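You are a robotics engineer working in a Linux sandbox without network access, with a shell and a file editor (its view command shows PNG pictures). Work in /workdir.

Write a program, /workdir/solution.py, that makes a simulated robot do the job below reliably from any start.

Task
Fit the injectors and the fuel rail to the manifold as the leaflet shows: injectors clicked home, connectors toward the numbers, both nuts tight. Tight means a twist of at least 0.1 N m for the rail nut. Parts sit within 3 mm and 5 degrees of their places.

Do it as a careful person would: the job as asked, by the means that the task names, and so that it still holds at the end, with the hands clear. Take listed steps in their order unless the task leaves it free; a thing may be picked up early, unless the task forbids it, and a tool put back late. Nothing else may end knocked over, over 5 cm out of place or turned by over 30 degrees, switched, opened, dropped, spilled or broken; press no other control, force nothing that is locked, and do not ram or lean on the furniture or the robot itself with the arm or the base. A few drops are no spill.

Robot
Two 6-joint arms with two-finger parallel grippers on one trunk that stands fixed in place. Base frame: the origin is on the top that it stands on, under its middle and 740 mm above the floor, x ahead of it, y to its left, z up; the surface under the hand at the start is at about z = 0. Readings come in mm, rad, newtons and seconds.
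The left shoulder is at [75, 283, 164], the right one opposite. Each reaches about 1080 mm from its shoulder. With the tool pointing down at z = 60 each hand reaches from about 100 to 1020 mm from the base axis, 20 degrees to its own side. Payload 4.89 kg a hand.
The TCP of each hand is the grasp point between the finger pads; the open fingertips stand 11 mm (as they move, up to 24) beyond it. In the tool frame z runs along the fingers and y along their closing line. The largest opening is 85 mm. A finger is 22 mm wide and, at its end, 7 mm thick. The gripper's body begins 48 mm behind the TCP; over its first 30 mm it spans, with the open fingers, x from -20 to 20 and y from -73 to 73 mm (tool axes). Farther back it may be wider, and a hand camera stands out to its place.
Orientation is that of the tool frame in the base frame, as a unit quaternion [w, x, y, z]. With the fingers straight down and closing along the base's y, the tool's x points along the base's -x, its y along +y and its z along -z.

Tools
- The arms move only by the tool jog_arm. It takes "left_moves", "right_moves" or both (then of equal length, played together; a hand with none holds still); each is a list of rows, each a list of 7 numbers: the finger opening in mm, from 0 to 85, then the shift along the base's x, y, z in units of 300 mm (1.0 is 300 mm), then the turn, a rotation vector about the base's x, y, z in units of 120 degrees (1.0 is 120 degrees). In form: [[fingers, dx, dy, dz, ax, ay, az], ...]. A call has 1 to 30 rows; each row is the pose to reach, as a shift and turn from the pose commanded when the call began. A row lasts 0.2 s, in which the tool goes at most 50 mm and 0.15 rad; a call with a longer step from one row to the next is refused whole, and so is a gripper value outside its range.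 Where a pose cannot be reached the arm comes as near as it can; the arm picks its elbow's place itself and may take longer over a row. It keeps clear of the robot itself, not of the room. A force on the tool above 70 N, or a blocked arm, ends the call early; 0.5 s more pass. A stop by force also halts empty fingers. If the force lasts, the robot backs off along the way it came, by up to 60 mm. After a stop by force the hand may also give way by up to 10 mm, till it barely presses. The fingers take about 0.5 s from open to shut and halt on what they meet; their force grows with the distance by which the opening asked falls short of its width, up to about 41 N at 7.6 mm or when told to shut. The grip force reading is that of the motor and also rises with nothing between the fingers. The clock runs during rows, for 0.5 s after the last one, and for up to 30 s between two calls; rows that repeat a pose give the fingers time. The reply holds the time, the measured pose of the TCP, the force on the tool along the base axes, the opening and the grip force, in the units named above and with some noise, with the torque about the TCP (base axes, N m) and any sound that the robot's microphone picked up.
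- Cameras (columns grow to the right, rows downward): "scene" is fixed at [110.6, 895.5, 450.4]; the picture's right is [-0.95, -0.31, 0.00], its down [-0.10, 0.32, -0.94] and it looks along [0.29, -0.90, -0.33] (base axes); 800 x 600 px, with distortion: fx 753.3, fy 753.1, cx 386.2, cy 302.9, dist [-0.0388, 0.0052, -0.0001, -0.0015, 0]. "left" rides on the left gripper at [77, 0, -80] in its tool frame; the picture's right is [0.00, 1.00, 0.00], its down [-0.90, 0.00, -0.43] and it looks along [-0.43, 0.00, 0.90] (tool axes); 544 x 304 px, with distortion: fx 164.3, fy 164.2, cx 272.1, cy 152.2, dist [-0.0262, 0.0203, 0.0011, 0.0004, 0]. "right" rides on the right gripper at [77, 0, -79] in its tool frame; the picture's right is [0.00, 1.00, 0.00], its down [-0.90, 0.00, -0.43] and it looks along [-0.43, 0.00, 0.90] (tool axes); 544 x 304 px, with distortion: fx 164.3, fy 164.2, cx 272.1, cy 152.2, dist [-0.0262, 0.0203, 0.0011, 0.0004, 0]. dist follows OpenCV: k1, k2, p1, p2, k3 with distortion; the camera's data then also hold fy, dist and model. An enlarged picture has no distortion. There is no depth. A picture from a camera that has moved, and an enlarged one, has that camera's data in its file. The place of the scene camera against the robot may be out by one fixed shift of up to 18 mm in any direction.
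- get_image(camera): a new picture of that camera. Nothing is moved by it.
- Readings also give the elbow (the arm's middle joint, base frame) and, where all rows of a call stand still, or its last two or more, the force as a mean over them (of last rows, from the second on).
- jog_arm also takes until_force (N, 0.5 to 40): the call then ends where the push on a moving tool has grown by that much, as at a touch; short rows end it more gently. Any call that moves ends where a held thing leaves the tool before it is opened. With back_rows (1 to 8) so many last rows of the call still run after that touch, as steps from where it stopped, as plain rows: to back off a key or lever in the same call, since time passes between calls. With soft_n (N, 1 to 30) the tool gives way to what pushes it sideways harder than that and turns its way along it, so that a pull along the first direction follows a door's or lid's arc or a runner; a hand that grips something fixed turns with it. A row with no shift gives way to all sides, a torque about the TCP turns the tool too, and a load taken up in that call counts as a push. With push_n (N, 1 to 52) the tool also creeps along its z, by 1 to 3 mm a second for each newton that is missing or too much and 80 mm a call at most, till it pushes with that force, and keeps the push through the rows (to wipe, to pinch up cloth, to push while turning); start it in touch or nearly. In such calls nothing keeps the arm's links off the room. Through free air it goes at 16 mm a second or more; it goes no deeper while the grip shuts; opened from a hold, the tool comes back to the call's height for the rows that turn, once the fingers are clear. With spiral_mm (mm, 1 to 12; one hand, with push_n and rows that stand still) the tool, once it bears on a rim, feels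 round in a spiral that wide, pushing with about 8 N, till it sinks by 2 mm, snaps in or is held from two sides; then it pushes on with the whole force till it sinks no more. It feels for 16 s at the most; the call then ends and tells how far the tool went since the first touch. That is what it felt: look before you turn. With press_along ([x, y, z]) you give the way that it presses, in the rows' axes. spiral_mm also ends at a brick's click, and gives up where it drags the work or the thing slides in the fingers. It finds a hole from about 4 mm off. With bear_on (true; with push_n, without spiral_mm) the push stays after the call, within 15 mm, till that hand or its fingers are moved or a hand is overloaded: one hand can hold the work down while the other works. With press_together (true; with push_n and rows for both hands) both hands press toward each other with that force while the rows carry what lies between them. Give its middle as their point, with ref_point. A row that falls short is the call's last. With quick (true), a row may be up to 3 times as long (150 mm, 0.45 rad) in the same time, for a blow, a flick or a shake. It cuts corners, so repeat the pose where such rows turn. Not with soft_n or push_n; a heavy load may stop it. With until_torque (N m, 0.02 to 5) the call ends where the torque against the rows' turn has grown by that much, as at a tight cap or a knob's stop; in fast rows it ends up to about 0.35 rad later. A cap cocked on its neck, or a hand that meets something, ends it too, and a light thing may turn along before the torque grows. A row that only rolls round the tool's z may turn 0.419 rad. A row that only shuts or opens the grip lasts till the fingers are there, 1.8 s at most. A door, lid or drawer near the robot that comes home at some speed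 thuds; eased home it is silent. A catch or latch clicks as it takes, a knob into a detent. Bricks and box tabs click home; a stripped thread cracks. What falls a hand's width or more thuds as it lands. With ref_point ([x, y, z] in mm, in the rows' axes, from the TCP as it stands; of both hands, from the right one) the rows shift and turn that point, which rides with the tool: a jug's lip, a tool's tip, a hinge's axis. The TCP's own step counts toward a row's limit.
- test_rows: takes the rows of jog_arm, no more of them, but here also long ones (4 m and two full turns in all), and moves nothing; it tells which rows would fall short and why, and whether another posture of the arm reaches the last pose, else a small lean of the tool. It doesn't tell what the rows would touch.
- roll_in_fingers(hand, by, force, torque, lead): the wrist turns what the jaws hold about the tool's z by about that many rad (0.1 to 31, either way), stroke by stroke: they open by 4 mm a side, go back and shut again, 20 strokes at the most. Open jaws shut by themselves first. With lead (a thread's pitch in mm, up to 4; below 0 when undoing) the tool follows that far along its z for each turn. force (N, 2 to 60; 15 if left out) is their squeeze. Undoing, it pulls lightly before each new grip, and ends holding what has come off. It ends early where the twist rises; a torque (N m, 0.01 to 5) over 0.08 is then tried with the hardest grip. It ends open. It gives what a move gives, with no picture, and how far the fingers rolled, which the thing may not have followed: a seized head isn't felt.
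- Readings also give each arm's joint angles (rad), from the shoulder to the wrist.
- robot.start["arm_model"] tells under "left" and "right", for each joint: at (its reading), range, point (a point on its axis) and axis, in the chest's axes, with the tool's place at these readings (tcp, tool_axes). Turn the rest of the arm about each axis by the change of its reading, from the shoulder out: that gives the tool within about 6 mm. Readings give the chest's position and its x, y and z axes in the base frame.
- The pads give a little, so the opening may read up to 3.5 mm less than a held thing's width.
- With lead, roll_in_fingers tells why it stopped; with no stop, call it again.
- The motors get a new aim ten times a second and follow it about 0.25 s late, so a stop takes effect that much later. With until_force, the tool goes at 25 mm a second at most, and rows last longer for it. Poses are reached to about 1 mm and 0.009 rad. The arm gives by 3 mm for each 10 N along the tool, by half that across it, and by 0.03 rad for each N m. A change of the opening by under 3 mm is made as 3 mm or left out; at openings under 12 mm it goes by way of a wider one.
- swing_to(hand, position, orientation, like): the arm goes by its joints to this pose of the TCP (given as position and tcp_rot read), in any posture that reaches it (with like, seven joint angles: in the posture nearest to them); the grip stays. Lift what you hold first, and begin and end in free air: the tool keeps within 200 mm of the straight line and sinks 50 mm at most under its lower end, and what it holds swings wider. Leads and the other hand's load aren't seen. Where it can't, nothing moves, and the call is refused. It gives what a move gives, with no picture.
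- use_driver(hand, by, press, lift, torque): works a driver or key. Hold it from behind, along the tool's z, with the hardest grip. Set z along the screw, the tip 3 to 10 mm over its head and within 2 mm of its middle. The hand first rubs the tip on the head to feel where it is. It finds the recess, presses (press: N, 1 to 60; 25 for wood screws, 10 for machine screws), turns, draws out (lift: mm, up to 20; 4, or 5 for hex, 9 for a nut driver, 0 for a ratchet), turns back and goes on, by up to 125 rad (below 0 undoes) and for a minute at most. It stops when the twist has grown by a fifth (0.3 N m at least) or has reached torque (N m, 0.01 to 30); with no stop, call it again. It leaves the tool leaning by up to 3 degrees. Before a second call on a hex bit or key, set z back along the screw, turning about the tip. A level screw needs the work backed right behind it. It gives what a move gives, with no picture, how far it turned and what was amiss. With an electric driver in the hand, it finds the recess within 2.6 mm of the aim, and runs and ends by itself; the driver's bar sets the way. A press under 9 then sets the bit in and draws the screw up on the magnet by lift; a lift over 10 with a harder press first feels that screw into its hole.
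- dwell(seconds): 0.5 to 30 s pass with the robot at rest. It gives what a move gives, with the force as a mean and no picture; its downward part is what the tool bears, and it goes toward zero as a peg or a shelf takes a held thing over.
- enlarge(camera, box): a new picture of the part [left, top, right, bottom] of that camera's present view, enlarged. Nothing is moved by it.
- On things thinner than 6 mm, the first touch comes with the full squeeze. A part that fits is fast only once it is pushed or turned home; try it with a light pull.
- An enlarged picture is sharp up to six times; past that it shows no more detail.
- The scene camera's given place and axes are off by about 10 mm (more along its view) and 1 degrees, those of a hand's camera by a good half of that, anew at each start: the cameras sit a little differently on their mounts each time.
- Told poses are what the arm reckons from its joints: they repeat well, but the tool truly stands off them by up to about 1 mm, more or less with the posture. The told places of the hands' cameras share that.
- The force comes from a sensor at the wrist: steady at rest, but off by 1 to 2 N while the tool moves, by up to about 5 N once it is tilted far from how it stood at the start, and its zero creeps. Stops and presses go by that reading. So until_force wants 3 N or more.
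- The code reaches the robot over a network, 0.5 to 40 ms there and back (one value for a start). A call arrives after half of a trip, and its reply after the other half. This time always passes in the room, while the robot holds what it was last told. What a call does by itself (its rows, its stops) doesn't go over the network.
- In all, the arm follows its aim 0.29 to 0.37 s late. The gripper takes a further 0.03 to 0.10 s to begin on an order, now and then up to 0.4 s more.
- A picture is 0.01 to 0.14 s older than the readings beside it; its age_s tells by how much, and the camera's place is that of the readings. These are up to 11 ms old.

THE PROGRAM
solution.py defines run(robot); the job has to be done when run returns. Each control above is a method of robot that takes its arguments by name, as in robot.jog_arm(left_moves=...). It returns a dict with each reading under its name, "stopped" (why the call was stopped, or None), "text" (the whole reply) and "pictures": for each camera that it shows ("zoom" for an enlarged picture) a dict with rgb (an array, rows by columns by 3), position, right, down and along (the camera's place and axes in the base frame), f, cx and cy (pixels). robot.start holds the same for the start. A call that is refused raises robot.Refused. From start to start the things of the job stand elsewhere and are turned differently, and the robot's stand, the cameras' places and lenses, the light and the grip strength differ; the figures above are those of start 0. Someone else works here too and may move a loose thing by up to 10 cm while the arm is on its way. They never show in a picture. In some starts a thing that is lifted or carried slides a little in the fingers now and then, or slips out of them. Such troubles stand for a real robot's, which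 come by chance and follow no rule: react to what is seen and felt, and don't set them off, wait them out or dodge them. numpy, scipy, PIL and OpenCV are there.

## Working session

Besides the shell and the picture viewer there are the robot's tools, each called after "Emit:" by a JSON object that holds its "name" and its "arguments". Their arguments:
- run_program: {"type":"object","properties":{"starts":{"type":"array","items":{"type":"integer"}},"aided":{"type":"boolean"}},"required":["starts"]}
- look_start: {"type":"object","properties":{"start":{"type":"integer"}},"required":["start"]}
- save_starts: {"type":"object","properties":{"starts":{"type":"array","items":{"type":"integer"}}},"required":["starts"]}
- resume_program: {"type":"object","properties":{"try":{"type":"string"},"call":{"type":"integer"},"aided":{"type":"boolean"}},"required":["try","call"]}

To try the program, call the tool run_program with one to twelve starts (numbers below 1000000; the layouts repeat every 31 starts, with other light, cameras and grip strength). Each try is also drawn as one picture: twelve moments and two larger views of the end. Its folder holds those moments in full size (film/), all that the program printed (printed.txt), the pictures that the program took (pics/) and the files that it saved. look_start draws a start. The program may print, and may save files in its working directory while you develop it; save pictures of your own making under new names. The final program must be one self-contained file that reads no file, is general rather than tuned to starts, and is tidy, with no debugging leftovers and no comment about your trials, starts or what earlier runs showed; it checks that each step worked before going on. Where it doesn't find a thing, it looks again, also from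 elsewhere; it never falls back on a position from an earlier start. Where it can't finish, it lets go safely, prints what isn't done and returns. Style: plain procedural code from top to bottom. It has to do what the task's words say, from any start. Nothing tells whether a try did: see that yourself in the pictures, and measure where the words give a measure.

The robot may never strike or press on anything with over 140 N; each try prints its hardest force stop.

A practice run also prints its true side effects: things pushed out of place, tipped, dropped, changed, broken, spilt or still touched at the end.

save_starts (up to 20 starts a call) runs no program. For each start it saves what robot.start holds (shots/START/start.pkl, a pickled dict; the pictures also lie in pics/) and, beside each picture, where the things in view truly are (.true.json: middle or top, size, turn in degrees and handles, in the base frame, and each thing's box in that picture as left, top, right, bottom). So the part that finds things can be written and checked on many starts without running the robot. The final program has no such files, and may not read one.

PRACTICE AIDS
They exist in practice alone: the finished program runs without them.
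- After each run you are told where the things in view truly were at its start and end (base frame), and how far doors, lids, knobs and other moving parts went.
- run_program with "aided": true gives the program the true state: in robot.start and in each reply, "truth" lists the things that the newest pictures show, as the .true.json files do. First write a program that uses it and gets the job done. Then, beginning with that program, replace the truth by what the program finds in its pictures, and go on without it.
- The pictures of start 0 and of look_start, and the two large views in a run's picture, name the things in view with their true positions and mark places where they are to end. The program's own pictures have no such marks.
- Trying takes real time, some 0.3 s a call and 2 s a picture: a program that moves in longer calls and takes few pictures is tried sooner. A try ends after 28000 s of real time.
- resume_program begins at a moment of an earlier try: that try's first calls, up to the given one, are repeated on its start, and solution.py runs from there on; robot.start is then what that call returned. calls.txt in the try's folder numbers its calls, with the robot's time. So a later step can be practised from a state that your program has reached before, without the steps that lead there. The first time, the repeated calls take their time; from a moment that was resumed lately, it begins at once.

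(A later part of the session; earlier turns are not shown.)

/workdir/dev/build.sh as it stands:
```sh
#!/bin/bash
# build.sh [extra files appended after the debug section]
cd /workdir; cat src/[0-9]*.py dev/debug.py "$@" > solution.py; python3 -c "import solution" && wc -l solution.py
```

```bash
cd /workdir && wc -l src/*.py && cat dev/r.sh && cat src/10_shapes.py src/20_vision.py
```

```text
  199 src/10_shapes.py
  212 src/20_vision.py
  285 src/30_arms.py
  229 src/40_look.py
  178 src/45_parts.py
  239 src/50_picking.py
   85 src/52_fitting.py
   87 src/55_injectors.py
   16 src/60_rail.py
   64 src/65_nuts.py
   78 src/70_run.py
 1672 total
#!/bin/bash
# r.sh [checkpoint first-step [last-step]] : dev build, resuming if given
cd /workdir
if [ -n "$1" ]; then python3 -c "import sys; print('RESUME =', tuple(sys.argv[1:]))" "$@" > dev/_r.py; else : > dev/_r.py; fi
cat dev/_r.py $EXTRA > dev/_r2.py; dev/build.sh dev/_r2.py
"""Fit four injectors, the fuel rail and its two nuts to the manifold.

Lengths are in mm, angles in rad. A pose is a 4 x 4 matrix in the base frame.
"""
import functools
import itertools

import cv2
import numpy as np
from scipy import fft
from scipy.ndimage import map_coordinates
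from scipy.optimize import least_squares
from scipy.spatial import ConvexHull
from scipy.spatial.transform import Rotation

# ---------------------------------------------------------------- poses


def pose(at=(0, 0, 0), turn=(0, 0, 0)):
    """A pose from a position and a rotation vector or matrix."""
    result = np.eye(4)
    turn = np.asarray(turn, float)
    result[:3, :3] = turn if turn.ndim == 2 else cv2.Rodrigues(turn)[0]
    result[:3, 3] = at
    return result


def inverse(frame):
    return pose(-frame[:3, :3].T @ frame[:3, 3], frame[:3, :3].T)


def place(frame, points):
    return np.asarray(points, float) @ frame[:3, :3].T + frame[:3, 3]


def shifted(frame, by):
    return pose(by) @ frame


def unit(vector):
    return vector / (np.linalg.norm(vector, axis=-1, keepdims=True) + 1e-12)


def turn_between(start, end):
    return Rotation.from_matrix(end[:3, :3] @ start[:3, :3].T).as_rotvec()


def gap(a, b):
    """Distance and angle between two poses."""
    return np.linalg.norm(a[:3, 3] - b[:3, 3]), np.linalg.norm(turn_between(a, b))


def heading(frame):
    return np.arctan2(frame[1, 0], frame[0, 0])


def level(x, y, yaw, z=0.0):
    return pose((x, y, z), (0, 0, yaw))


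# ---------------------------------------------------------------- shapes: lists of convex pieces


def piece(points, cue="any"):
    """A convex piece; its cue tells by what its outline is known in a picture."""
    points = np.asarray(points, float)
    hull = ConvexHull(points)
    edges = []
    for a, others in enumerate(hull.neighbors):
        for corner, b in enumerate(others):
            normal_a, normal_b = hull.equations[a, :3], hull.equations[b, :3]
            if a < b and normal_a @ normal_b < 0.9999:
                edges.append([*points[np.delete(hull.simplices[a], corner)], normal_a, normal_b])
    return {"points": points, "planes": np.unique(hull.equations.round(5), axis=0),
            "edges": np.array(edges), "cue": cue, "solid": True}


def box(xs, ys, zs, cue="any", frame=np.eye(4)):
    return piece(place(frame, list(itertools.product(xs, ys, zs))), cue)


def lathe(profile, cue="any", frame=np.eye(4), sides=20):
    """A round piece about z from pairs of height and radius."""
    angles = np.arange(sides) * 2 * np.pi / sides
    return piece(place(frame, [(r * np.cos(a), r * np.sin(a), z) for z, r in profile for a in angles]), cue)


def hole(x, y, z, radius, facing=1):
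    """The rim of a hole in a level face."""
    rim = lathe([(z - facing, radius), (z, radius)], frame=pose((x, y, 0)))
    edges = rim["edges"][(abs(rim["edges"][:, :2, 2] - z) < 0.1).all(1)]
    edges[:, 2:] = [(0, 0, facing), (0, 0, -facing)]
    return dict(rim, edges=edges, solid=False)


ALONG_X = pose(turn=(0, np.pi / 2, 0))
ALONG_Y = pose(turn=(-np.pi / 2, 0, 0))

# Manifold: the origin is on the table under the middle of the bores, the numbers face along -x.
BORES = (114.0, 38.0, -38.0, -114.0)
BORE_TOP = 52.0
STUDS = ((35.5, 76.0), (35.5, -76.0))
POST_TOP, STUD_TOP = 125.8, 146.6
MANIFOLD = [box((-30.2, 97.5), (-164.2, 164.2), (0, 8.2)), box((61.8, 72.3), (-146.8, 146.8), (8, 68.2))]
for y in BORES:
    MANIFOLD += [box((-15.8, 14), (y - 15.4, y + 15.4), (8, BORE_TOP - 0.4)), hole(0, y, BORE_TOP - 0.4, 8.6),
                 lathe([(14, 19), (82, 19)], frame=shifted(ALONG_X, (0, y, 32)))]
for x, y in STUDS:
    MANIFOLD += [lathe([(8, 9.1), (POST_TOP, 9.1)], frame=pose((x, y, 0))),
                 lathe([(POST_TOP, 3.8), (STUD_TOP, 3.8)], frame=pose((x, y, 0)))]
for x, y in itertools.product((-20.4, 84.4), (-155, 155)):
    MANIFOLD.append(lathe([(8, 5.6), (11.6, 5.6)], frame=pose((x, y, 0)), sides=12))

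# Injector: z runs from the nozzle to the inlet, the connector points along x.
INJECTOR = [lathe([(-38, 4.9), (-36.8, 6), (-19.7, 6)]),
            lathe([(-19.7, 9.5), (-4.2, 9.5)]),
            lathe([(-4.2, 10), (15.5, 10), (19.8, 5.9)], "orange"),
            lathe([(19.8, 5.8), (35, 5.8), (37.5, 4.7)]),
            lathe([(-33, 6.05), (-32.3, 6.7), (-31.5, 6.9), (-30.7, 6.7), (-30, 6.05)], "green"),
            lathe([(29, 5.85), (29.7, 6.6), (30.5, 6.8), (31.3, 6.6), (32, 5.85)], "green"),
            box((-18, 0), (-8, 8), (-5.2, 5.2), "orange", pose((22.1, 0, 9.4), (0, -0.36, 0)))]

# Rail: the origin is under the middle of its cups, the tabs point along x.
RAIL_TOP = 33.2
RAIL = [piece([(side * x, y, z) for side in (-1, 1) for y in (-140, 140)
               for x, z in ((7.8, 15), (9, 16.2), (9, 31.8), (7.8, 33))]),
        lathe([(-167.5, 4.4), (-140, 4.4)], "brass", shifted(ALONG_Y, (0, 0, 24)), 10),
        lathe([(140, 6.4), (146.6, 6.4)], "brass", shifted(ALONG_Y, (0, 0, 24)), 10)]
for y in BORES:
    RAIL.append(lathe([(0, 11.5), (15, 11.5)], None, pose((0, y, 0)), 12))
for x, y in STUDS:
    RAIL += [box((8, 48.8), (y - 12, y + 12), (30.5, RAIL_TOP)), hole(x, y, RAIL_TOP, 4.6)]

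# Nut: the origin is under its flange, two corners lie on x.
NUT_TOP = 14.0
NUT = [lathe([(0, 9), (0.8, 9), (2.5, 6.5)], "brass"), lathe([(1, 7.5), (NUT_TOP, 7.5)], sides=6),
       hole(0, 0, NUT_TOP, 4.2), hole(0, 0, 0, 4.2, facing=-1)]

RACK = [box((-60, 60), (-60, 60), (0, 24))] + [hole(x, y, 24, 7.5) for x in (-36, 36) for y in (-36, 36)]

# Leaflet: the origin is under the middle of its front edge; the board leans back along x.
LEAFLET = [piece([(x, y, z) for y in (-210, 210) for x, z in ((0, 9), (1, 0), (155, 263), (152, 265))]),
           piece([(x, y, z) for y in (-210, 210) for x, z in ((4, 0), (193, 0), (156, 260))], None)]

MAST = [lathe([(0, 54), (100, 54)], sides=12), box((-115, 78), (-29, 29), (95, 127)),
        lathe([(0, 24), (900, 24)], frame=pose((10, 0, 100), (0, -0.27, 0)), sides=8)]


def fingertip(opening):
    """How far the fingertips stand beyond the TCP."""
    return np.sqrt(57.15 ** 2 - (opening / 2 - 6) ** 2) - 32.9


@functools.lru_cache(None)
def gripper_shape(opening):
    half, tip = opening / 2, fingertip(opening)
    elbow = np.interp(opening, (0, 30, 85), (62, 68, 72))
    shape = [box((-20, 20), (-42, 42), (-98, -48)), lathe([(-190, 39), (-98, 39)], sides=10),
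             box((37, 99), (-15, 15), (-125, -81))]
    for side in (-1, 1):
        shape += [box((-11, 11), (side * half, side * (half + 7)), (tip - 38, tip)),
                  box((-8, 8), (side * (half + 7), side * (half + 14)), (tip - 40, tip - 6)),
                  piece([(x, side * y, z) for width, y, z in
                         ((14, half + 1, tip - 39), (14, half + 14, tip - 37), (14, half + 33, tip - 44),
                          (20, elbow, -70), (20, elbow, -90), (20, 8, -80), (20, half + 1, tip - 50))
                         for x in (-width, width)])]
    return shape


def cloud(shape, spacing=9.0):
    """Points along the edges of a shape."""
    points = [np.linspace(start, end, int(np.linalg.norm(end - start) / spacing) + 2)
              for part in shape if part["solid"] for start, end, _, _ in part["edges"]]
    points = np.concatenate(points)
    corners = np.concatenate([part["points"] for part in shape if part["solid"] and len(part["points"]) < 30] + [points[:1]])
    return np.vstack([corners, points[np.unique((points / spacing * 1.5).round(), axis=0, return_index=True)[1]]])


@functools.lru_cache(None)
def gripper_cloud(opening):
    shape = gripper_shape(opening)
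    return np.vstack([cloud(shape), cloud(shape[3::3], 4.0)])


def distance_to(shape, frame, points, beyond=60.0):
    """How far points are from a shape at the least; exact enough only where that is less than beyond."""
    parts = [part for part in shape if part["solid"]]
    corners = np.concatenate([part["points"] for part in parts])
    local = place(inverse(frame), points)
    result = np.maximum(corners.min(0) - local, local - corners.max(0)).max(-1)
    near = result < beyond
    if near.any():
        planes = np.concatenate([part["planes"] for part in parts]).astype(np.float32)
        firsts = np.cumsum([0] + [len(part["planes"]) for part in parts[:-1]])
        outside = planes[:, :3] @ local[near].T.astype(np.float32) + planes[:, 3:]
        result[near] = np.min([block.max(0) for block in np.split(outside, firsts[1:])], 0)
    return result


# ---------------------------------------------------------------- pictures

# For each hand, the true camera in the frame of the camera that the robot tells.
mounts = {"left": np.eye(4), "right": np.eye(4)}
NO_COVER = ([], np.zeros((0, 3)), np.zeros(0))


def make_view(picture, hand, cover):
    """A picture with its colour maps; cover is what may hide things in it, as for hidden()."""
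    rgb = cv2.GaussianBlur(picture["rgb"].astype(np.float32), (0, 0), 0.8)
    red, green, blue = np.moveaxis(rgb / (rgb.sum(2, keepdims=True) + 25), 2, 0)
    orange = np.clip(np.minimum(red - green, (red - blue) / 1.6) / 0.2, 0, 1)
    maps = {"any": np.log(rgb + 25), "orange": orange[..., None],
            "green": np.clip((green - np.maximum(red, blue) + 0.02) / 0.12, 0, 1)[..., None],
            "brass": np.clip((np.minimum(red, green) - blue + 0.04) / 0.16, 0, 1)[..., None]}
    u, _, vt = np.linalg.svd(np.array([picture["right"], picture["down"], picture["along"]], float).T)
    return {"maps": maps, "hand": hand, "cover": cover, "told": pose(picture["position"], u @ vt),
            "f": picture["f"], "centre": np.array([picture["cx"], picture["cy"]]),
            "size": np.array(rgb.shape[1::-1])}


def camera_of(view):
    return view["told"] @ mounts[view["hand"]]


def project(view, points, camera=None):
    local = place(inverse(camera_of(view) if camera is None else camera), points)
    return view["centre"] + view["f"] * local[..., :2] / np.maximum(local[..., 2:], 1e-3)


def on_level(view, pixels, height):
    """The points at this height that rows of pixels show."""
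    camera = camera_of(view)
    rays = np.insert((pixels - view["centre"]) / view["f"], 2, 1, axis=1) @ camera[:3, :3].T
    return camera[:3, 3] + rays * (height - camera[2, 3]) / np.minimum(rays[:, 2:], -1e-3)


def sample(view, layer, points):
    """The values of a picture's layer where it shows the points."""
    return map_coordinates(layer, np.moveaxis(project(view, points)[..., ::-1], -1, 0), order=1)


def in_picture(view, pixels, border=2):
    return ((pixels > border) & (pixels < view["size"] - 1 - border)).all(-1)


def behind(part, eye, points, margin):
    """Which points a piece, grown by the margin, hides from the eye."""
    planes = part["planes"]
    at_eye = planes[:, :3] @ eye + planes[:, 3] - margin
    at_end = points @ planes[:, :3].T + planes[:, 3] - margin
    cross = at_eye / np.where(at_eye == at_end, 1e-9, at_eye - at_end)
    enters = np.where((at_eye > 0) & (at_end <= 0), cross, 0).max(1)
    leaves = np.where((at_eye <= 0) & (at_end > 0), cross, 1).min(1)
    return (enters < leaves) & ~((at_eye > 0) & (at_end > 0)).any(1) & (at_eye > 0).any()


def hidden(cover, eye, points, margin=1.5):
    """Which points a cover hides from the eye. A cover is a list of shapes with poses, and balls with radii."""
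    things, balls, radii = cover
    rays, balls = points - eye, balls - eye
    nearest = np.clip(rays @ balls.T / (rays * rays).sum(1, keepdims=True), 0, 1)[..., None] * rays[:, None]
    result = (np.linalg.norm(nearest - balls, axis=2) < radii).any(1)
    for shape, frame in things:
        local_eye, local = place(inverse(frame), eye), place(inverse(frame), points)
        for part in shape:
            if part["solid"]:
                result |= behind(part, local_eye, local, margin)
    return result


def visible(view, points):
    seen = in_picture(view, project(view, points))
    seen[seen] = ~hidden(view["cover"], camera_of(view)[:3, 3], points[seen], 0.0)
    return seen


def outline(shape, frame, view, spacing=4.0):
    """The visible edge points of a shape in its own frame, with their pixels, outward normals and cues."""
    eye = place(inverse(frame), camera_of(view)[:3, 3])
    found = []
    for part in shape:
        if part["cue"] is None:
            continue
        start, end, normal_a, normal_b = np.moveaxis(part["edges"], 1, 0)
        facing_a, facing_b = (((eye - start) * n).sum(1) > 0 for n in (normal_a, normal_b))
        drawn, outward = facing_a != facing_b, normal_a + normal_b
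        if part["cue"] == "any":
            drawn |= facing_a & facing_b & ((normal_a * normal_b).sum(1) < 0.3)
        elif part["cue"] != "brass":
            rims = facing_a & facing_b & (np.maximum(abs(normal_a[:, 2]), abs(normal_b[:, 2])) > 0.99)
            drawn, outward = drawn | rims, np.where(rims[:, None], outward * (0, 0, 1), outward)
        start, span, outward = start[drawn], (end - start)[drawn], outward[drawn]
        sight = start + span / 2 - eye
        length = view["f"] * np.linalg.norm(np.cross(span, sight), axis=1) / (sight * sight).sum(1) + 1e-6
        ends = np.cumsum(length)
        walked = np.arange(spacing / 2, min(length.sum(), 4000), spacing)
        edge = np.searchsorted(ends, walked)
        points = start[edge] + span[edge] * (1 - (ends[edge] - walked) / length[edge])[:, None]
        seen = in_picture(view, project(view, place(frame, points)), 4)
        for other in shape:
            if other is not part and other["solid"]:
                seen &= ~behind(other, eye, points, -0.15)
                if other["cue"] == part["cue"] == "orange":
                    seen &= ~behind(other, eye, eye + (points - eye) * 2, 0.3)
        found.append((points[seen], unit(span[edge][seen]), outward[edge][seen], np.full(seen.sum(), part["cue"], "U6")))
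    points, ways, outward, cues = (np.concatenate(column) for column in zip(*found))
    seen = ~hidden(view["cover"], camera_of(view)[:3, 3], place(frame, points))
    points, ways, outward, cues = points[seen], ways[seen], outward[seen], cues[seen]
    pixels, along, away = (project(view, place(frame, points + nudge * 0.1)) for nudge in (0, ways, outward))
    normals = unit(along - pixels)[:, ::-1] * (1, -1)
    normals *= np.where(((away - pixels) * normals).sum(1) < 0, -1, 1)[:, None]
    return points, pixels, normals, cues


def seek_edges(view, pixels, normals, cues, reach):
    """Looks across each expected edge; gives the offsets of the edges found and their weights."""
    steps = np.arange(-reach - 1, reach + 1.01, 0.5)
    offsets, weights = np.zeros(len(pixels)), np.zeros(len(pixels))
    for cue in set(cues):
        own = cues == cue
        spots = pixels[own, None, None] + normals[own, None, None] * steps[:, None, None]
        spots = (spots + (normals[own, ::-1] * (1, -1))[:, None, None] * np.array([[-1.2], [0], [1.2]]))[..., ::-1]
        profile = np.stack([map_coordinates(layer, np.moveaxis(spots, -1, 0), order=1, mode="nearest").mean(2)
                            for layer in np.moveaxis(view["maps"][cue], 2, 0)], -1)
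        fall = profile[:, :-2] - profile[:, 2:]
        strength = np.linalg.norm(fall, axis=2) if cue == "any" else fall[..., 0]
        before, middle, after = strength[:, :-2], strength[:, 1:-1], strength[:, 2:]
        peaks = np.where((middle >= before) & (middle > after), np.maximum(middle, 0), 0)
        best = (np.sqrt(peaks) * np.exp(-(steps[2:-2] / (1.3 * reach)) ** 2)).argmax(1)
        pick = np.arange(len(best)), best
        bend = np.minimum(before[pick] - 2 * middle[pick] + after[pick], -1e-6)
        offsets[own] = steps[2:-2][best] + np.clip(0.25 * (before[pick] - after[pick]) / bend, -0.5, 0.5)
        weights[own] = np.clip((peaks[pick] - 0.025) / 0.08, 0, 1)
    return offsets, weights


ON_TABLE = np.array([30, 30, 1e-3, 1e-6, 1e-6, 0.5])
FREE = np.array([30, 30, 30, 0.5, 0.5, 0.5])
MOUNT_SPREAD = np.array([6, 6, 6, 0.015, 0.015, 0.015])
SLACK = 0.5


def fit(shape, frame, views, spread=FREE, reaches=(8, 5, 3, 2, 2), with_mount=False):
    """Moves a shape until its outline lies on the edges in the views.

    spread tells how far the pose may be off along and about the shape's own axes. Each camera may stand a
    little off its told place; with with_mount its mount is adjusted too. Gives the pose and the share of the
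    outline that lies on an edge.
    """
    hand, first_mount = views[0]["hand"], mounts[views[0]["hand"]]
    spread = np.concatenate([spread, MOUNT_SPREAD if with_mount else np.full(6, 1e-9), np.full(2 * len(views), SLACK)])
    change, share = np.zeros(len(spread)), 0.0

    def misses(values, k, points, pixels, normals):
        mount = first_mount if with_mount else mounts[views[k]["hand"]]
        camera = views[k]["told"] @ mount @ pose(values[6:9] + (*values[12 + 2 * k:14 + 2 * k], 0), values[9:12])
        return ((project(views[k], place(frame @ pose(values[:3], values[3:6]), points), camera) - pixels) * normals).sum(1)

    for reach in reaches:
        miss, found, slopes = [], [], []
        for k, view in enumerate(views):
            view = dict(view, told=view["told"] @ pose((*change[12 + 2 * k:14 + 2 * k], 0)))
            *match, cues = outline(shape, frame @ pose(change[:3], change[3:6]), view)
            offsets, weights = seek_edges(view, *match[1:], cues, reach)
            now = misses(change, k, *match)
            slopes.append(np.zeros((len(now), len(change))))
            for column in [*range(12 if with_mount else 6), 12 + 2 * k, 13 + 2 * k]:
                slopes[-1][:, column] = (misses(change + 1e-4 * (np.arange(len(change)) == column), k, *match) - now) / 1e-4
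            miss.append(now - offsets)
            found.append(weights)
        miss, found, slopes = np.concatenate(miss), np.concatenate(found), np.vstack(slopes)
        if len(found) < 12:
            return frame, 0.0
        step = np.zeros(len(change))
        for width in reach * np.array([0.8, 0.5, 0.35, 0.35, 0.35]):
            weight = found / (1 + ((miss + slopes @ step) / width) ** 2) ** 2 / 4
            step = -np.linalg.solve(slopes.T * weight @ slopes + np.diag(spread ** -2),
                                    slopes.T * weight @ miss + change / spread ** 2)
        change += step
        share = float(np.mean(found * (abs(miss + slopes @ step) < 0.65 * reach)))
        if with_mount:
            mounts[hand] = first_mount @ pose(change[6:9], change[9:12])
    return frame @ pose(change[:3], change[3:6]), share


def edge_field(layers, blur):
    """Edge directions as doubled angles, nearly free of contrast."""
    dx, dy = (cv2.Sobel(layers, cv2.CV_32F, *order).reshape(layers.shape) / 8 for order in ((1, 0), (0, 1)))
    field = np.stack([(dx * dx - dy * dy).sum(2), 2 * (dx * dy).sum(2)], -1)
    return cv2.GaussianBlur(field / ((dx * dx + dy * dy).sum(2, keepdims=True) + 0.04 ** 2), (0, 0), blur)


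def slide(shape, frame, view, reach, turns=(0.0,)):
    """Tries shifts of a shape across the picture, at these turns about the vertical; gives the best pose."""
    camera = camera_of(view)
    scale = view["f"] / place(inverse(camera), frame[:3, 3])[2]
    span = int(reach * scale)
    field = np.pad(edge_field(view["maps"]["any"], 1.5), ((span, span), (span, span), (0, 0)))
    best = (-np.inf, frame)
    for turn in turns:
        turned = pose(frame[:3, 3], pose(turn=(0, 0, turn))[:3, :3] @ frame[:3, :3])
        _, pixels, normals, _ = outline(shape, turned, view, 6)
        score = np.zeros((2 * span + 1, 2 * span + 1), np.float32)
        for (column, row), (nx, ny) in zip(pixels.round().astype(int), normals):
            score += field[row:row + 2 * span + 1, column:column + 2 * span + 1] @ np.float32([nx * nx - ny * ny, 2 * nx * ny])
        row, column = np.unravel_index(score.argmax(), score.shape)
        if score.max() > best[0]:
            best = (score.max(), shifted(turned, camera[:3, :2] @ [column - span, row - span] / scale))
    return best[1]
```

```bash
cd /workdir && cat src/30_arms.py
```

```text
# ---------------------------------------------------------------- the arms and what is around them

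HANDS = ("left", "right")
OTHER = {"left": "right", "right": "left"}
# The left arm is the mirror image of the right one.
MIRROR = {"left": np.array([1.0, -1.0, 1.0]), "right": np.ones(3)}
SHOULDER = np.array([60.0, -420.0, 164.0])
UPPER_ARM, FOREARM, SIDESTEP, WRIST, HAND = 425.0, 392.0, 134.0, 100.0, 242.0
LOWEST = np.array([-2.9, -1.6, 0.2, -1.1, 0.25, -2.99])
HIGHEST = np.array([2.9, 1.9, 2.74, 4.7, 2.89, 2.99])
DOWNWARD = np.diag([-1.0, 1.0, -1.0])
DOWN = np.array([0.0, 0.0, -1.0])
UP = -DOWN
GIVE = 0.3      # how far the arm gives along the tool, for each newton

reading = {}    # the robot's newest readings
aims = {}       # the pose that each hand was last told
openings = {}   # the opening that each hand was last told
world = {}      # name: (shape, pose) of everything that stands or lies on the table
held = {}       # hand: (shape, pose in the tool frame)
leads = []      # poses near which a part has gone missing


class Trouble(Exception):
    """A step did not work."""


class Dropped(Exception):
    """A part has left the fingers."""


def tool_pose(hand):
    w, x, y, z = reading[hand + "_tcp_rot"]
    return pose(reading[hand + "_position"], Rotation.from_quat([x, y, z, w]).as_matrix())


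def joints_of(hand):
    return np.delete(reading[hand + "_joint angles"], 2)


def width_of(hand):
    return int(np.clip(round(reading[hand + "_opening"]), 0, 85))


def forward(hand, joints):
    """For rows of joint angles: the tool poses, and the links as centres and radii of balls."""
    q = np.atleast_2d(joints).T
    ahead = np.stack([np.cos(q[0]), np.sin(q[0]), 0 * q[0]], 1)
    side = np.cross(UP, ahead)
    pitch = q[1] + q[2] - q[3]
    turn = Rotation.from_euler("ZYX", np.stack([q[0], pitch, np.pi / 2 - q[4]], 1))
    axes = (turn * Rotation.from_rotvec(np.outer(q[5], DOWN))).as_matrix() @ DOWNWARD
    link, tool_z = turn.apply([1, 0, 0]), axes[:, :, 2]
    hub = SHOULDER + 0 * ahead
    root = hub + 138 * side
    elbow = root + UPPER_ARM * (np.sin(q[1])[:, None] * ahead + np.outer(np.cos(q[1]), UP))
    wrist1 = elbow - 131 * side + FOREARM * (np.sin(q[1] + q[2])[:, None] * ahead + np.outer(np.cos(q[1] + q[2]), UP))
    wrist2 = wrist1 + 127 * side
    wrist3 = wrist2 + WRIST * link
    limbs = [(hub - 160 * UP, hub - 160 * UP, 77, 1), (hub - 110 * UP, hub + 15 * UP, 62, 5), (hub, root + 20 * side, 62, 5),
             (root, elbow, 53, 13), (elbow + 20 * side, elbow - 125 * side, 61, 5), (elbow - 131 * side, wrist1, 43, 13),
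             (wrist1 - 22 * side, wrist2, 44, 6), (wrist2 - 22 * link, wrist3, 44, 5),
             (wrist3 - 22 * tool_z, wrist3 + 50 * tool_z, 43, 3)]
    centres = np.concatenate([np.linspace(start, end, count, axis=1) for start, end, _, count in limbs], 1)
    tools = np.tile(np.eye(4), (len(ahead), 1, 1))
    tools[:, :3, :3] = axes * np.outer(MIRROR[hand], MIRROR[hand])
    tools[:, :3, 3] = (wrist3 + HAND * tool_z) * MIRROR[hand]
    return tools, centres * MIRROR[hand], np.repeat([limb[2] for limb in limbs], [limb[3] for limb in limbs])


# The balls of forward() by the part of the arm.
UPPER, LOWER, MOVING, WRISTS = slice(0, 24), slice(29, 42), slice(11, None), slice(42, None)
# The robot keeps farther off its joints' housings than their size would ask.
HALO = np.repeat([12, 22, 20, 28, 8, 22, 20, 2, 12, 0], [1, 5, 5, 2, 9, 2, 5, 13, 6, 8])


def solve(hand, tools):
    """Joint angles for tool poses, in the arm's present kind of posture; a row of nan where there are none."""
    tools = np.reshape(tools, (-1, 4, 4))
    axes = tools[:, :3, :3] * np.outer(MIRROR[hand], MIRROR[hand])
    wrist = tools[:, :3, 3] * MIRROR[hand] - HAND * axes[:, :, 2] - SHOULDER
    with np.errstate(invalid="ignore"):
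        reach = np.sqrt(wrist[:, 0] ** 2 + wrist[:, 1] ** 2 - SIDESTEP ** 2)
        swing = np.arctan2(wrist[:, 1], wrist[:, 0]) - np.arctan2(SIDESTEP, reach)
        rest = Rotation.from_rotvec(np.outer(np.nan_to_num(swing), DOWN)).as_matrix() @ axes @ DOWNWARD
        pitch = np.arctan2(rest[:, 0, 2], rest[:, 2, 2])
        ahead, up = reach - WRIST * np.cos(pitch), wrist[:, 2] + WRIST * np.sin(pitch)
        elbow = np.arccos((ahead ** 2 + up ** 2 - UPPER_ARM ** 2 - FOREARM ** 2) / (2 * UPPER_ARM * FOREARM))
        lean = np.arctan2(ahead, up) - np.arctan2(FOREARM * np.sin(elbow), UPPER_ARM + FOREARM * np.cos(elbow))
        joints = np.stack([swing, lean, elbow, lean + elbow - pitch, np.arccos(-rest[:, 1, 2].clip(-1, 1)),
                           -np.arctan2(rest[:, 1, 0], rest[:, 1, 1])], 1)
        joints = (joints - LOWEST) % (2 * np.pi) + LOWEST
        joints[~(joints <= HIGHEST).all(1)] = np.nan
    return joints


def ball_gaps(points, radii, centres, sizes):
    """For each row of points, its least distance from a row of balls."""
    squares = (points ** 2).sum(-1)[:, :, None] + (centres ** 2).sum(-1)[:, None] - 2 * points @ np.swapaxes(centres, 1, 2)
    return (np.sqrt(np.maximum(squares, 0)) - np.reshape(radii, (-1, 1)) - sizes).min((1, 2))


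def clearance(hand, joints, opening, skip=(), other=None, loads=None):
    """For rows of joint angles, the least room between the arm with its load and everything else.

    other gives the joints and the opening of the other arm, loads what the hands hold; both as now if left out.
    """
    loads = held if loads is None else loads
    tools, centres, radii = forward(hand, joints)
    local = gripper_cloud(opening)
    margins = np.clip(-local[:, 2] / 20, 0, 5)
    if hand in loads:
        carried = place(loads[hand][1], cloud(loads[hand][0]))
        local, margins = np.vstack([local, carried]), np.append(margins, np.zeros(len(carried)))
    tips = local @ np.swapaxes(tools[:, :3, :3], 1, 2) + tools[:, None, :3, 3]
    points = np.concatenate([centres[:, MOVING], tips], 1)
    sizes = np.append(radii[MOVING] + 4, margins)
    other_joints, other_opening = other or (joints_of(OTHER[hand]), width_of(OTHER[hand]))
    other_tools, other_centres, _ = forward(OTHER[hand], other_joints)
    things = [thing for name, thing in world.items() if name not in skip]
    things.append((gripper_shape(other_opening), other_tools[0]))
    if OTHER[hand] in loads:
        things.append((loads[OTHER[hand]][0], other_tools[0] @ loads[OTHER[hand]][1]))
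    room = [(points[..., 2] - sizes).min(1), (840 - abs(points[..., 1]) - sizes).min(1),
            (points[..., 0] + 450 - sizes).min(1)]
    room += [(distance_to(shape, frame, points, sizes + 20) - sizes).min(1) for shape, frame in things]
    radii = radii + HALO
    other_tips = place(other_tools[0], gripper_cloud(other_opening)[::3])[None]
    room += [ball_gaps(points, np.append(radii[MOVING], margins), other_centres, radii) - 8,
             ball_gaps(centres, radii, other_tips, 8),
             ball_gaps(tips, margins, centres[:, UPPER], radii[UPPER]) - 5,
             ball_gaps(tips, margins, centres[:, LOWER], radii[LOWER]),
             ball_gaps(centres[:, WRISTS], radii[WRISTS], centres[:, :6], radii[:6]) - 5]
    return np.minimum(np.min(room, 0), 20.0)


def between(hand, start, end, step=18.0):
    """Joint angles from start to end, so that no part of the arm goes much over a step at a time."""
    rough = np.linspace(start, end, 6)
    tools, centres, _ = forward(hand, rough)
    spots = np.concatenate([centres, tools[:, None, :3, 3]], 1)
    spin = abs(end[5] - start[5]) * (170 if hand in held and held[hand][0] is RAIL else 100)
    length = np.linalg.norm(np.diff(spots, axis=0), axis=2).max(1).sum() + spin
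    return np.linspace(start, end, int(length / step) + 2)


def route(hand, goal, opening):
    """A clear way through joint space from where the arm is, as a list of corners; None if there is none."""
    start = joints_of(hand)
    ends = np.array([start, goal])
    end_spots = forward(hand, ends)[0][:, :3, 3]
    end_room = clearance(hand, ends, opening)

    def is_clear(a, b):
        way = between(hand, a, b)
        for part in (way[2::5], np.delete(way, np.s_[2::5], 0)):
            if len(part):
                away = np.linalg.norm(forward(hand, part)[0][:, None, :3, 3] - end_spots, axis=2)
                need = np.minimum((end_room - 1.5 + 0.15 * away).min(1), 15)
                if (clearance(hand, part, opening) < need).any():
                    return False
        return True

    if is_clear(start, goal):
        return [start, goal]
    chance = np.random.default_rng(0)
    trees = [[[start]], [[goal]]]
    for attempt in range(160):
        own, far = trees[attempt % 2], trees[1 - attempt % 2]
        if attempt < 8:
            branch = own[-1]
            corner = solve(hand, shifted(forward(hand, branch[-1])[0][0], UP * 70))[0]
        else:
            branch = own[chance.integers(len(own))]
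            corner = branch[-1] + (far[0][0] - branch[-1]) * chance.uniform(0, 0.7, 6) + chance.normal(0, 0.1 + attempt / 400, 6)
            corner = corner.clip(LOWEST, HIGHEST)
        if np.isnan(corner).any() or clearance(hand, corner, opening)[0] < 15 or not is_clear(branch[-1], corner):
            continue
        own.append(branch + [corner])
        for meeting in sorted(far, key=lambda way: np.linalg.norm(way[-1] - corner))[:3]:
            if is_clear(corner, meeting[-1]):
                way = own[-1] + meeting[::-1]
                return way if attempt % 2 == 0 else way[::-1]
    return None


# ---------------------------------------------------------------- moving


def note(reply):
    reading.update({key: value for key, value in reply.items() if key != "pictures"})
    return reply


def jog(robot, hand, poses, opening=None, **options):
    """One call through these tool poses; the opening stays as it was told unless one is given."""
    if opening is not None:
        openings[hand] = opening
    rows = [[float(value) for value in (openings[hand], *(goal[:3, 3] - aims[hand][:3, 3]) / 300,
                                        *turn_between(aims[hand], goal) / np.radians(120))] for goal in poses]
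    reply = note(robot.jog_arm(**{hand + "_moves": rows}, **options))
    reached = tool_pose(hand)
    far, turned = gap(reached, poses[-1])
    if "push_n" in options:
        aims[hand] = reached @ pose((0, 0, GIVE * options["push_n"] + 2))
    elif reply["stopped"] or far > 2 or turned > 0.025:
        aims[hand] = reached
    else:
        aims[hand] = blend(poses[-1], reached, 0.2)
    for holder in list(held):
        if reading[holder + "_opening"] < 5:
            leads.append(tool_pose(holder) @ held.pop(holder)[1])
            raise Dropped(f"the part has slipped out of the {holder} hand")
    return reply


def blend(start, end, share):
    return pose(start[:3, 3] + share * (end[:3, 3] - start[:3, 3]),
                pose(turn=share * turn_between(start, end))[:3, :3] @ start[:3, :3])


def line(start, end, step=20.0):
    far, turned = gap(start, end)
    count = int(max(far / step, turned / 0.1)) + 1
    return [blend(start, end, (k + 1) / count) for k in range(count)]


def follow(robot, hand, poses, opening=None, **options):
    """Goes through poses in as many calls as they need; raises Trouble where the hand doesn't get there."""
    while poses:
        count = 1
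        while count < min(len(poses), 30) and gap(aims[hand], poses[count])[1] < 2.5:
            count += 1
        reply = jog(robot, hand, poses[:count], opening, **options)
        if not reply["stopped"] and 2 < gap(tool_pose(hand), poses[count - 1])[0] < 20:
            reply = jog(robot, hand, line(aims[hand], poses[count - 1]), opening, **options)
        far, turned = gap(tool_pose(hand), poses[count - 1])
        if reply["stopped"] or far > 5 or turned > 0.05:
            raise Trouble(f"the {hand} hand stopped short: {reply['stopped']}")
        poses = poses[count:]


def straight(robot, hand, goal, opening=None, step=20.0, **options):
    follow(robot, hand, line(aims[hand], goal, step), opening, **options)


def travel(robot, hand, goal, opening=None):
    """Takes the hand to a pose by a clear way."""
    joints = solve(hand, goal)[0]
    if opening is not None and hand not in held:
        width = max(opening, width_of(hand))
    else:
        width = width_of(hand)
    corners = None if np.isnan(joints).any() else route(hand, joints, int(width))
    if corners is None:
        raise Trouble(f"no clear way for the {hand} arm")
    way = np.concatenate([between(hand, a, b, 6.0) for a, b in zip(corners, corners[1:])])
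    tools = forward(hand, way)[0]
    tools[0], tools[-1] = aims[hand], goal
    poses, last = [], 0
    for k in range(1, len(way)):
        far, turned = gap(tools[last], tools[k])
        if k - 1 > last and (far > 46 or turned > 0.14 or abs(way[k] - way[last]).max() > 0.2):
            last = k - 1
            poses.append(tools[last])
    follow(robot, hand, poses + [goal, goal], opening)


def set_fingers(robot, hand, opening, rows=2):
    aim = aims[hand]
    jog(robot, hand, [aim] * rows, opening)
    aims[hand] = aim


def parked(hand, swing=-0.7):
    """A compact posture above the table's side."""
    return np.array([swing, -0.35, 1.5, 1.15, np.pi / 2, 0.0])


def park(robot, hand, swing=-0.7):
    joints = parked(hand, swing)
    if abs(joints_of(hand) - joints).max() > 0.05:
        travel(robot, hand, forward(hand, joints)[0][0])
```

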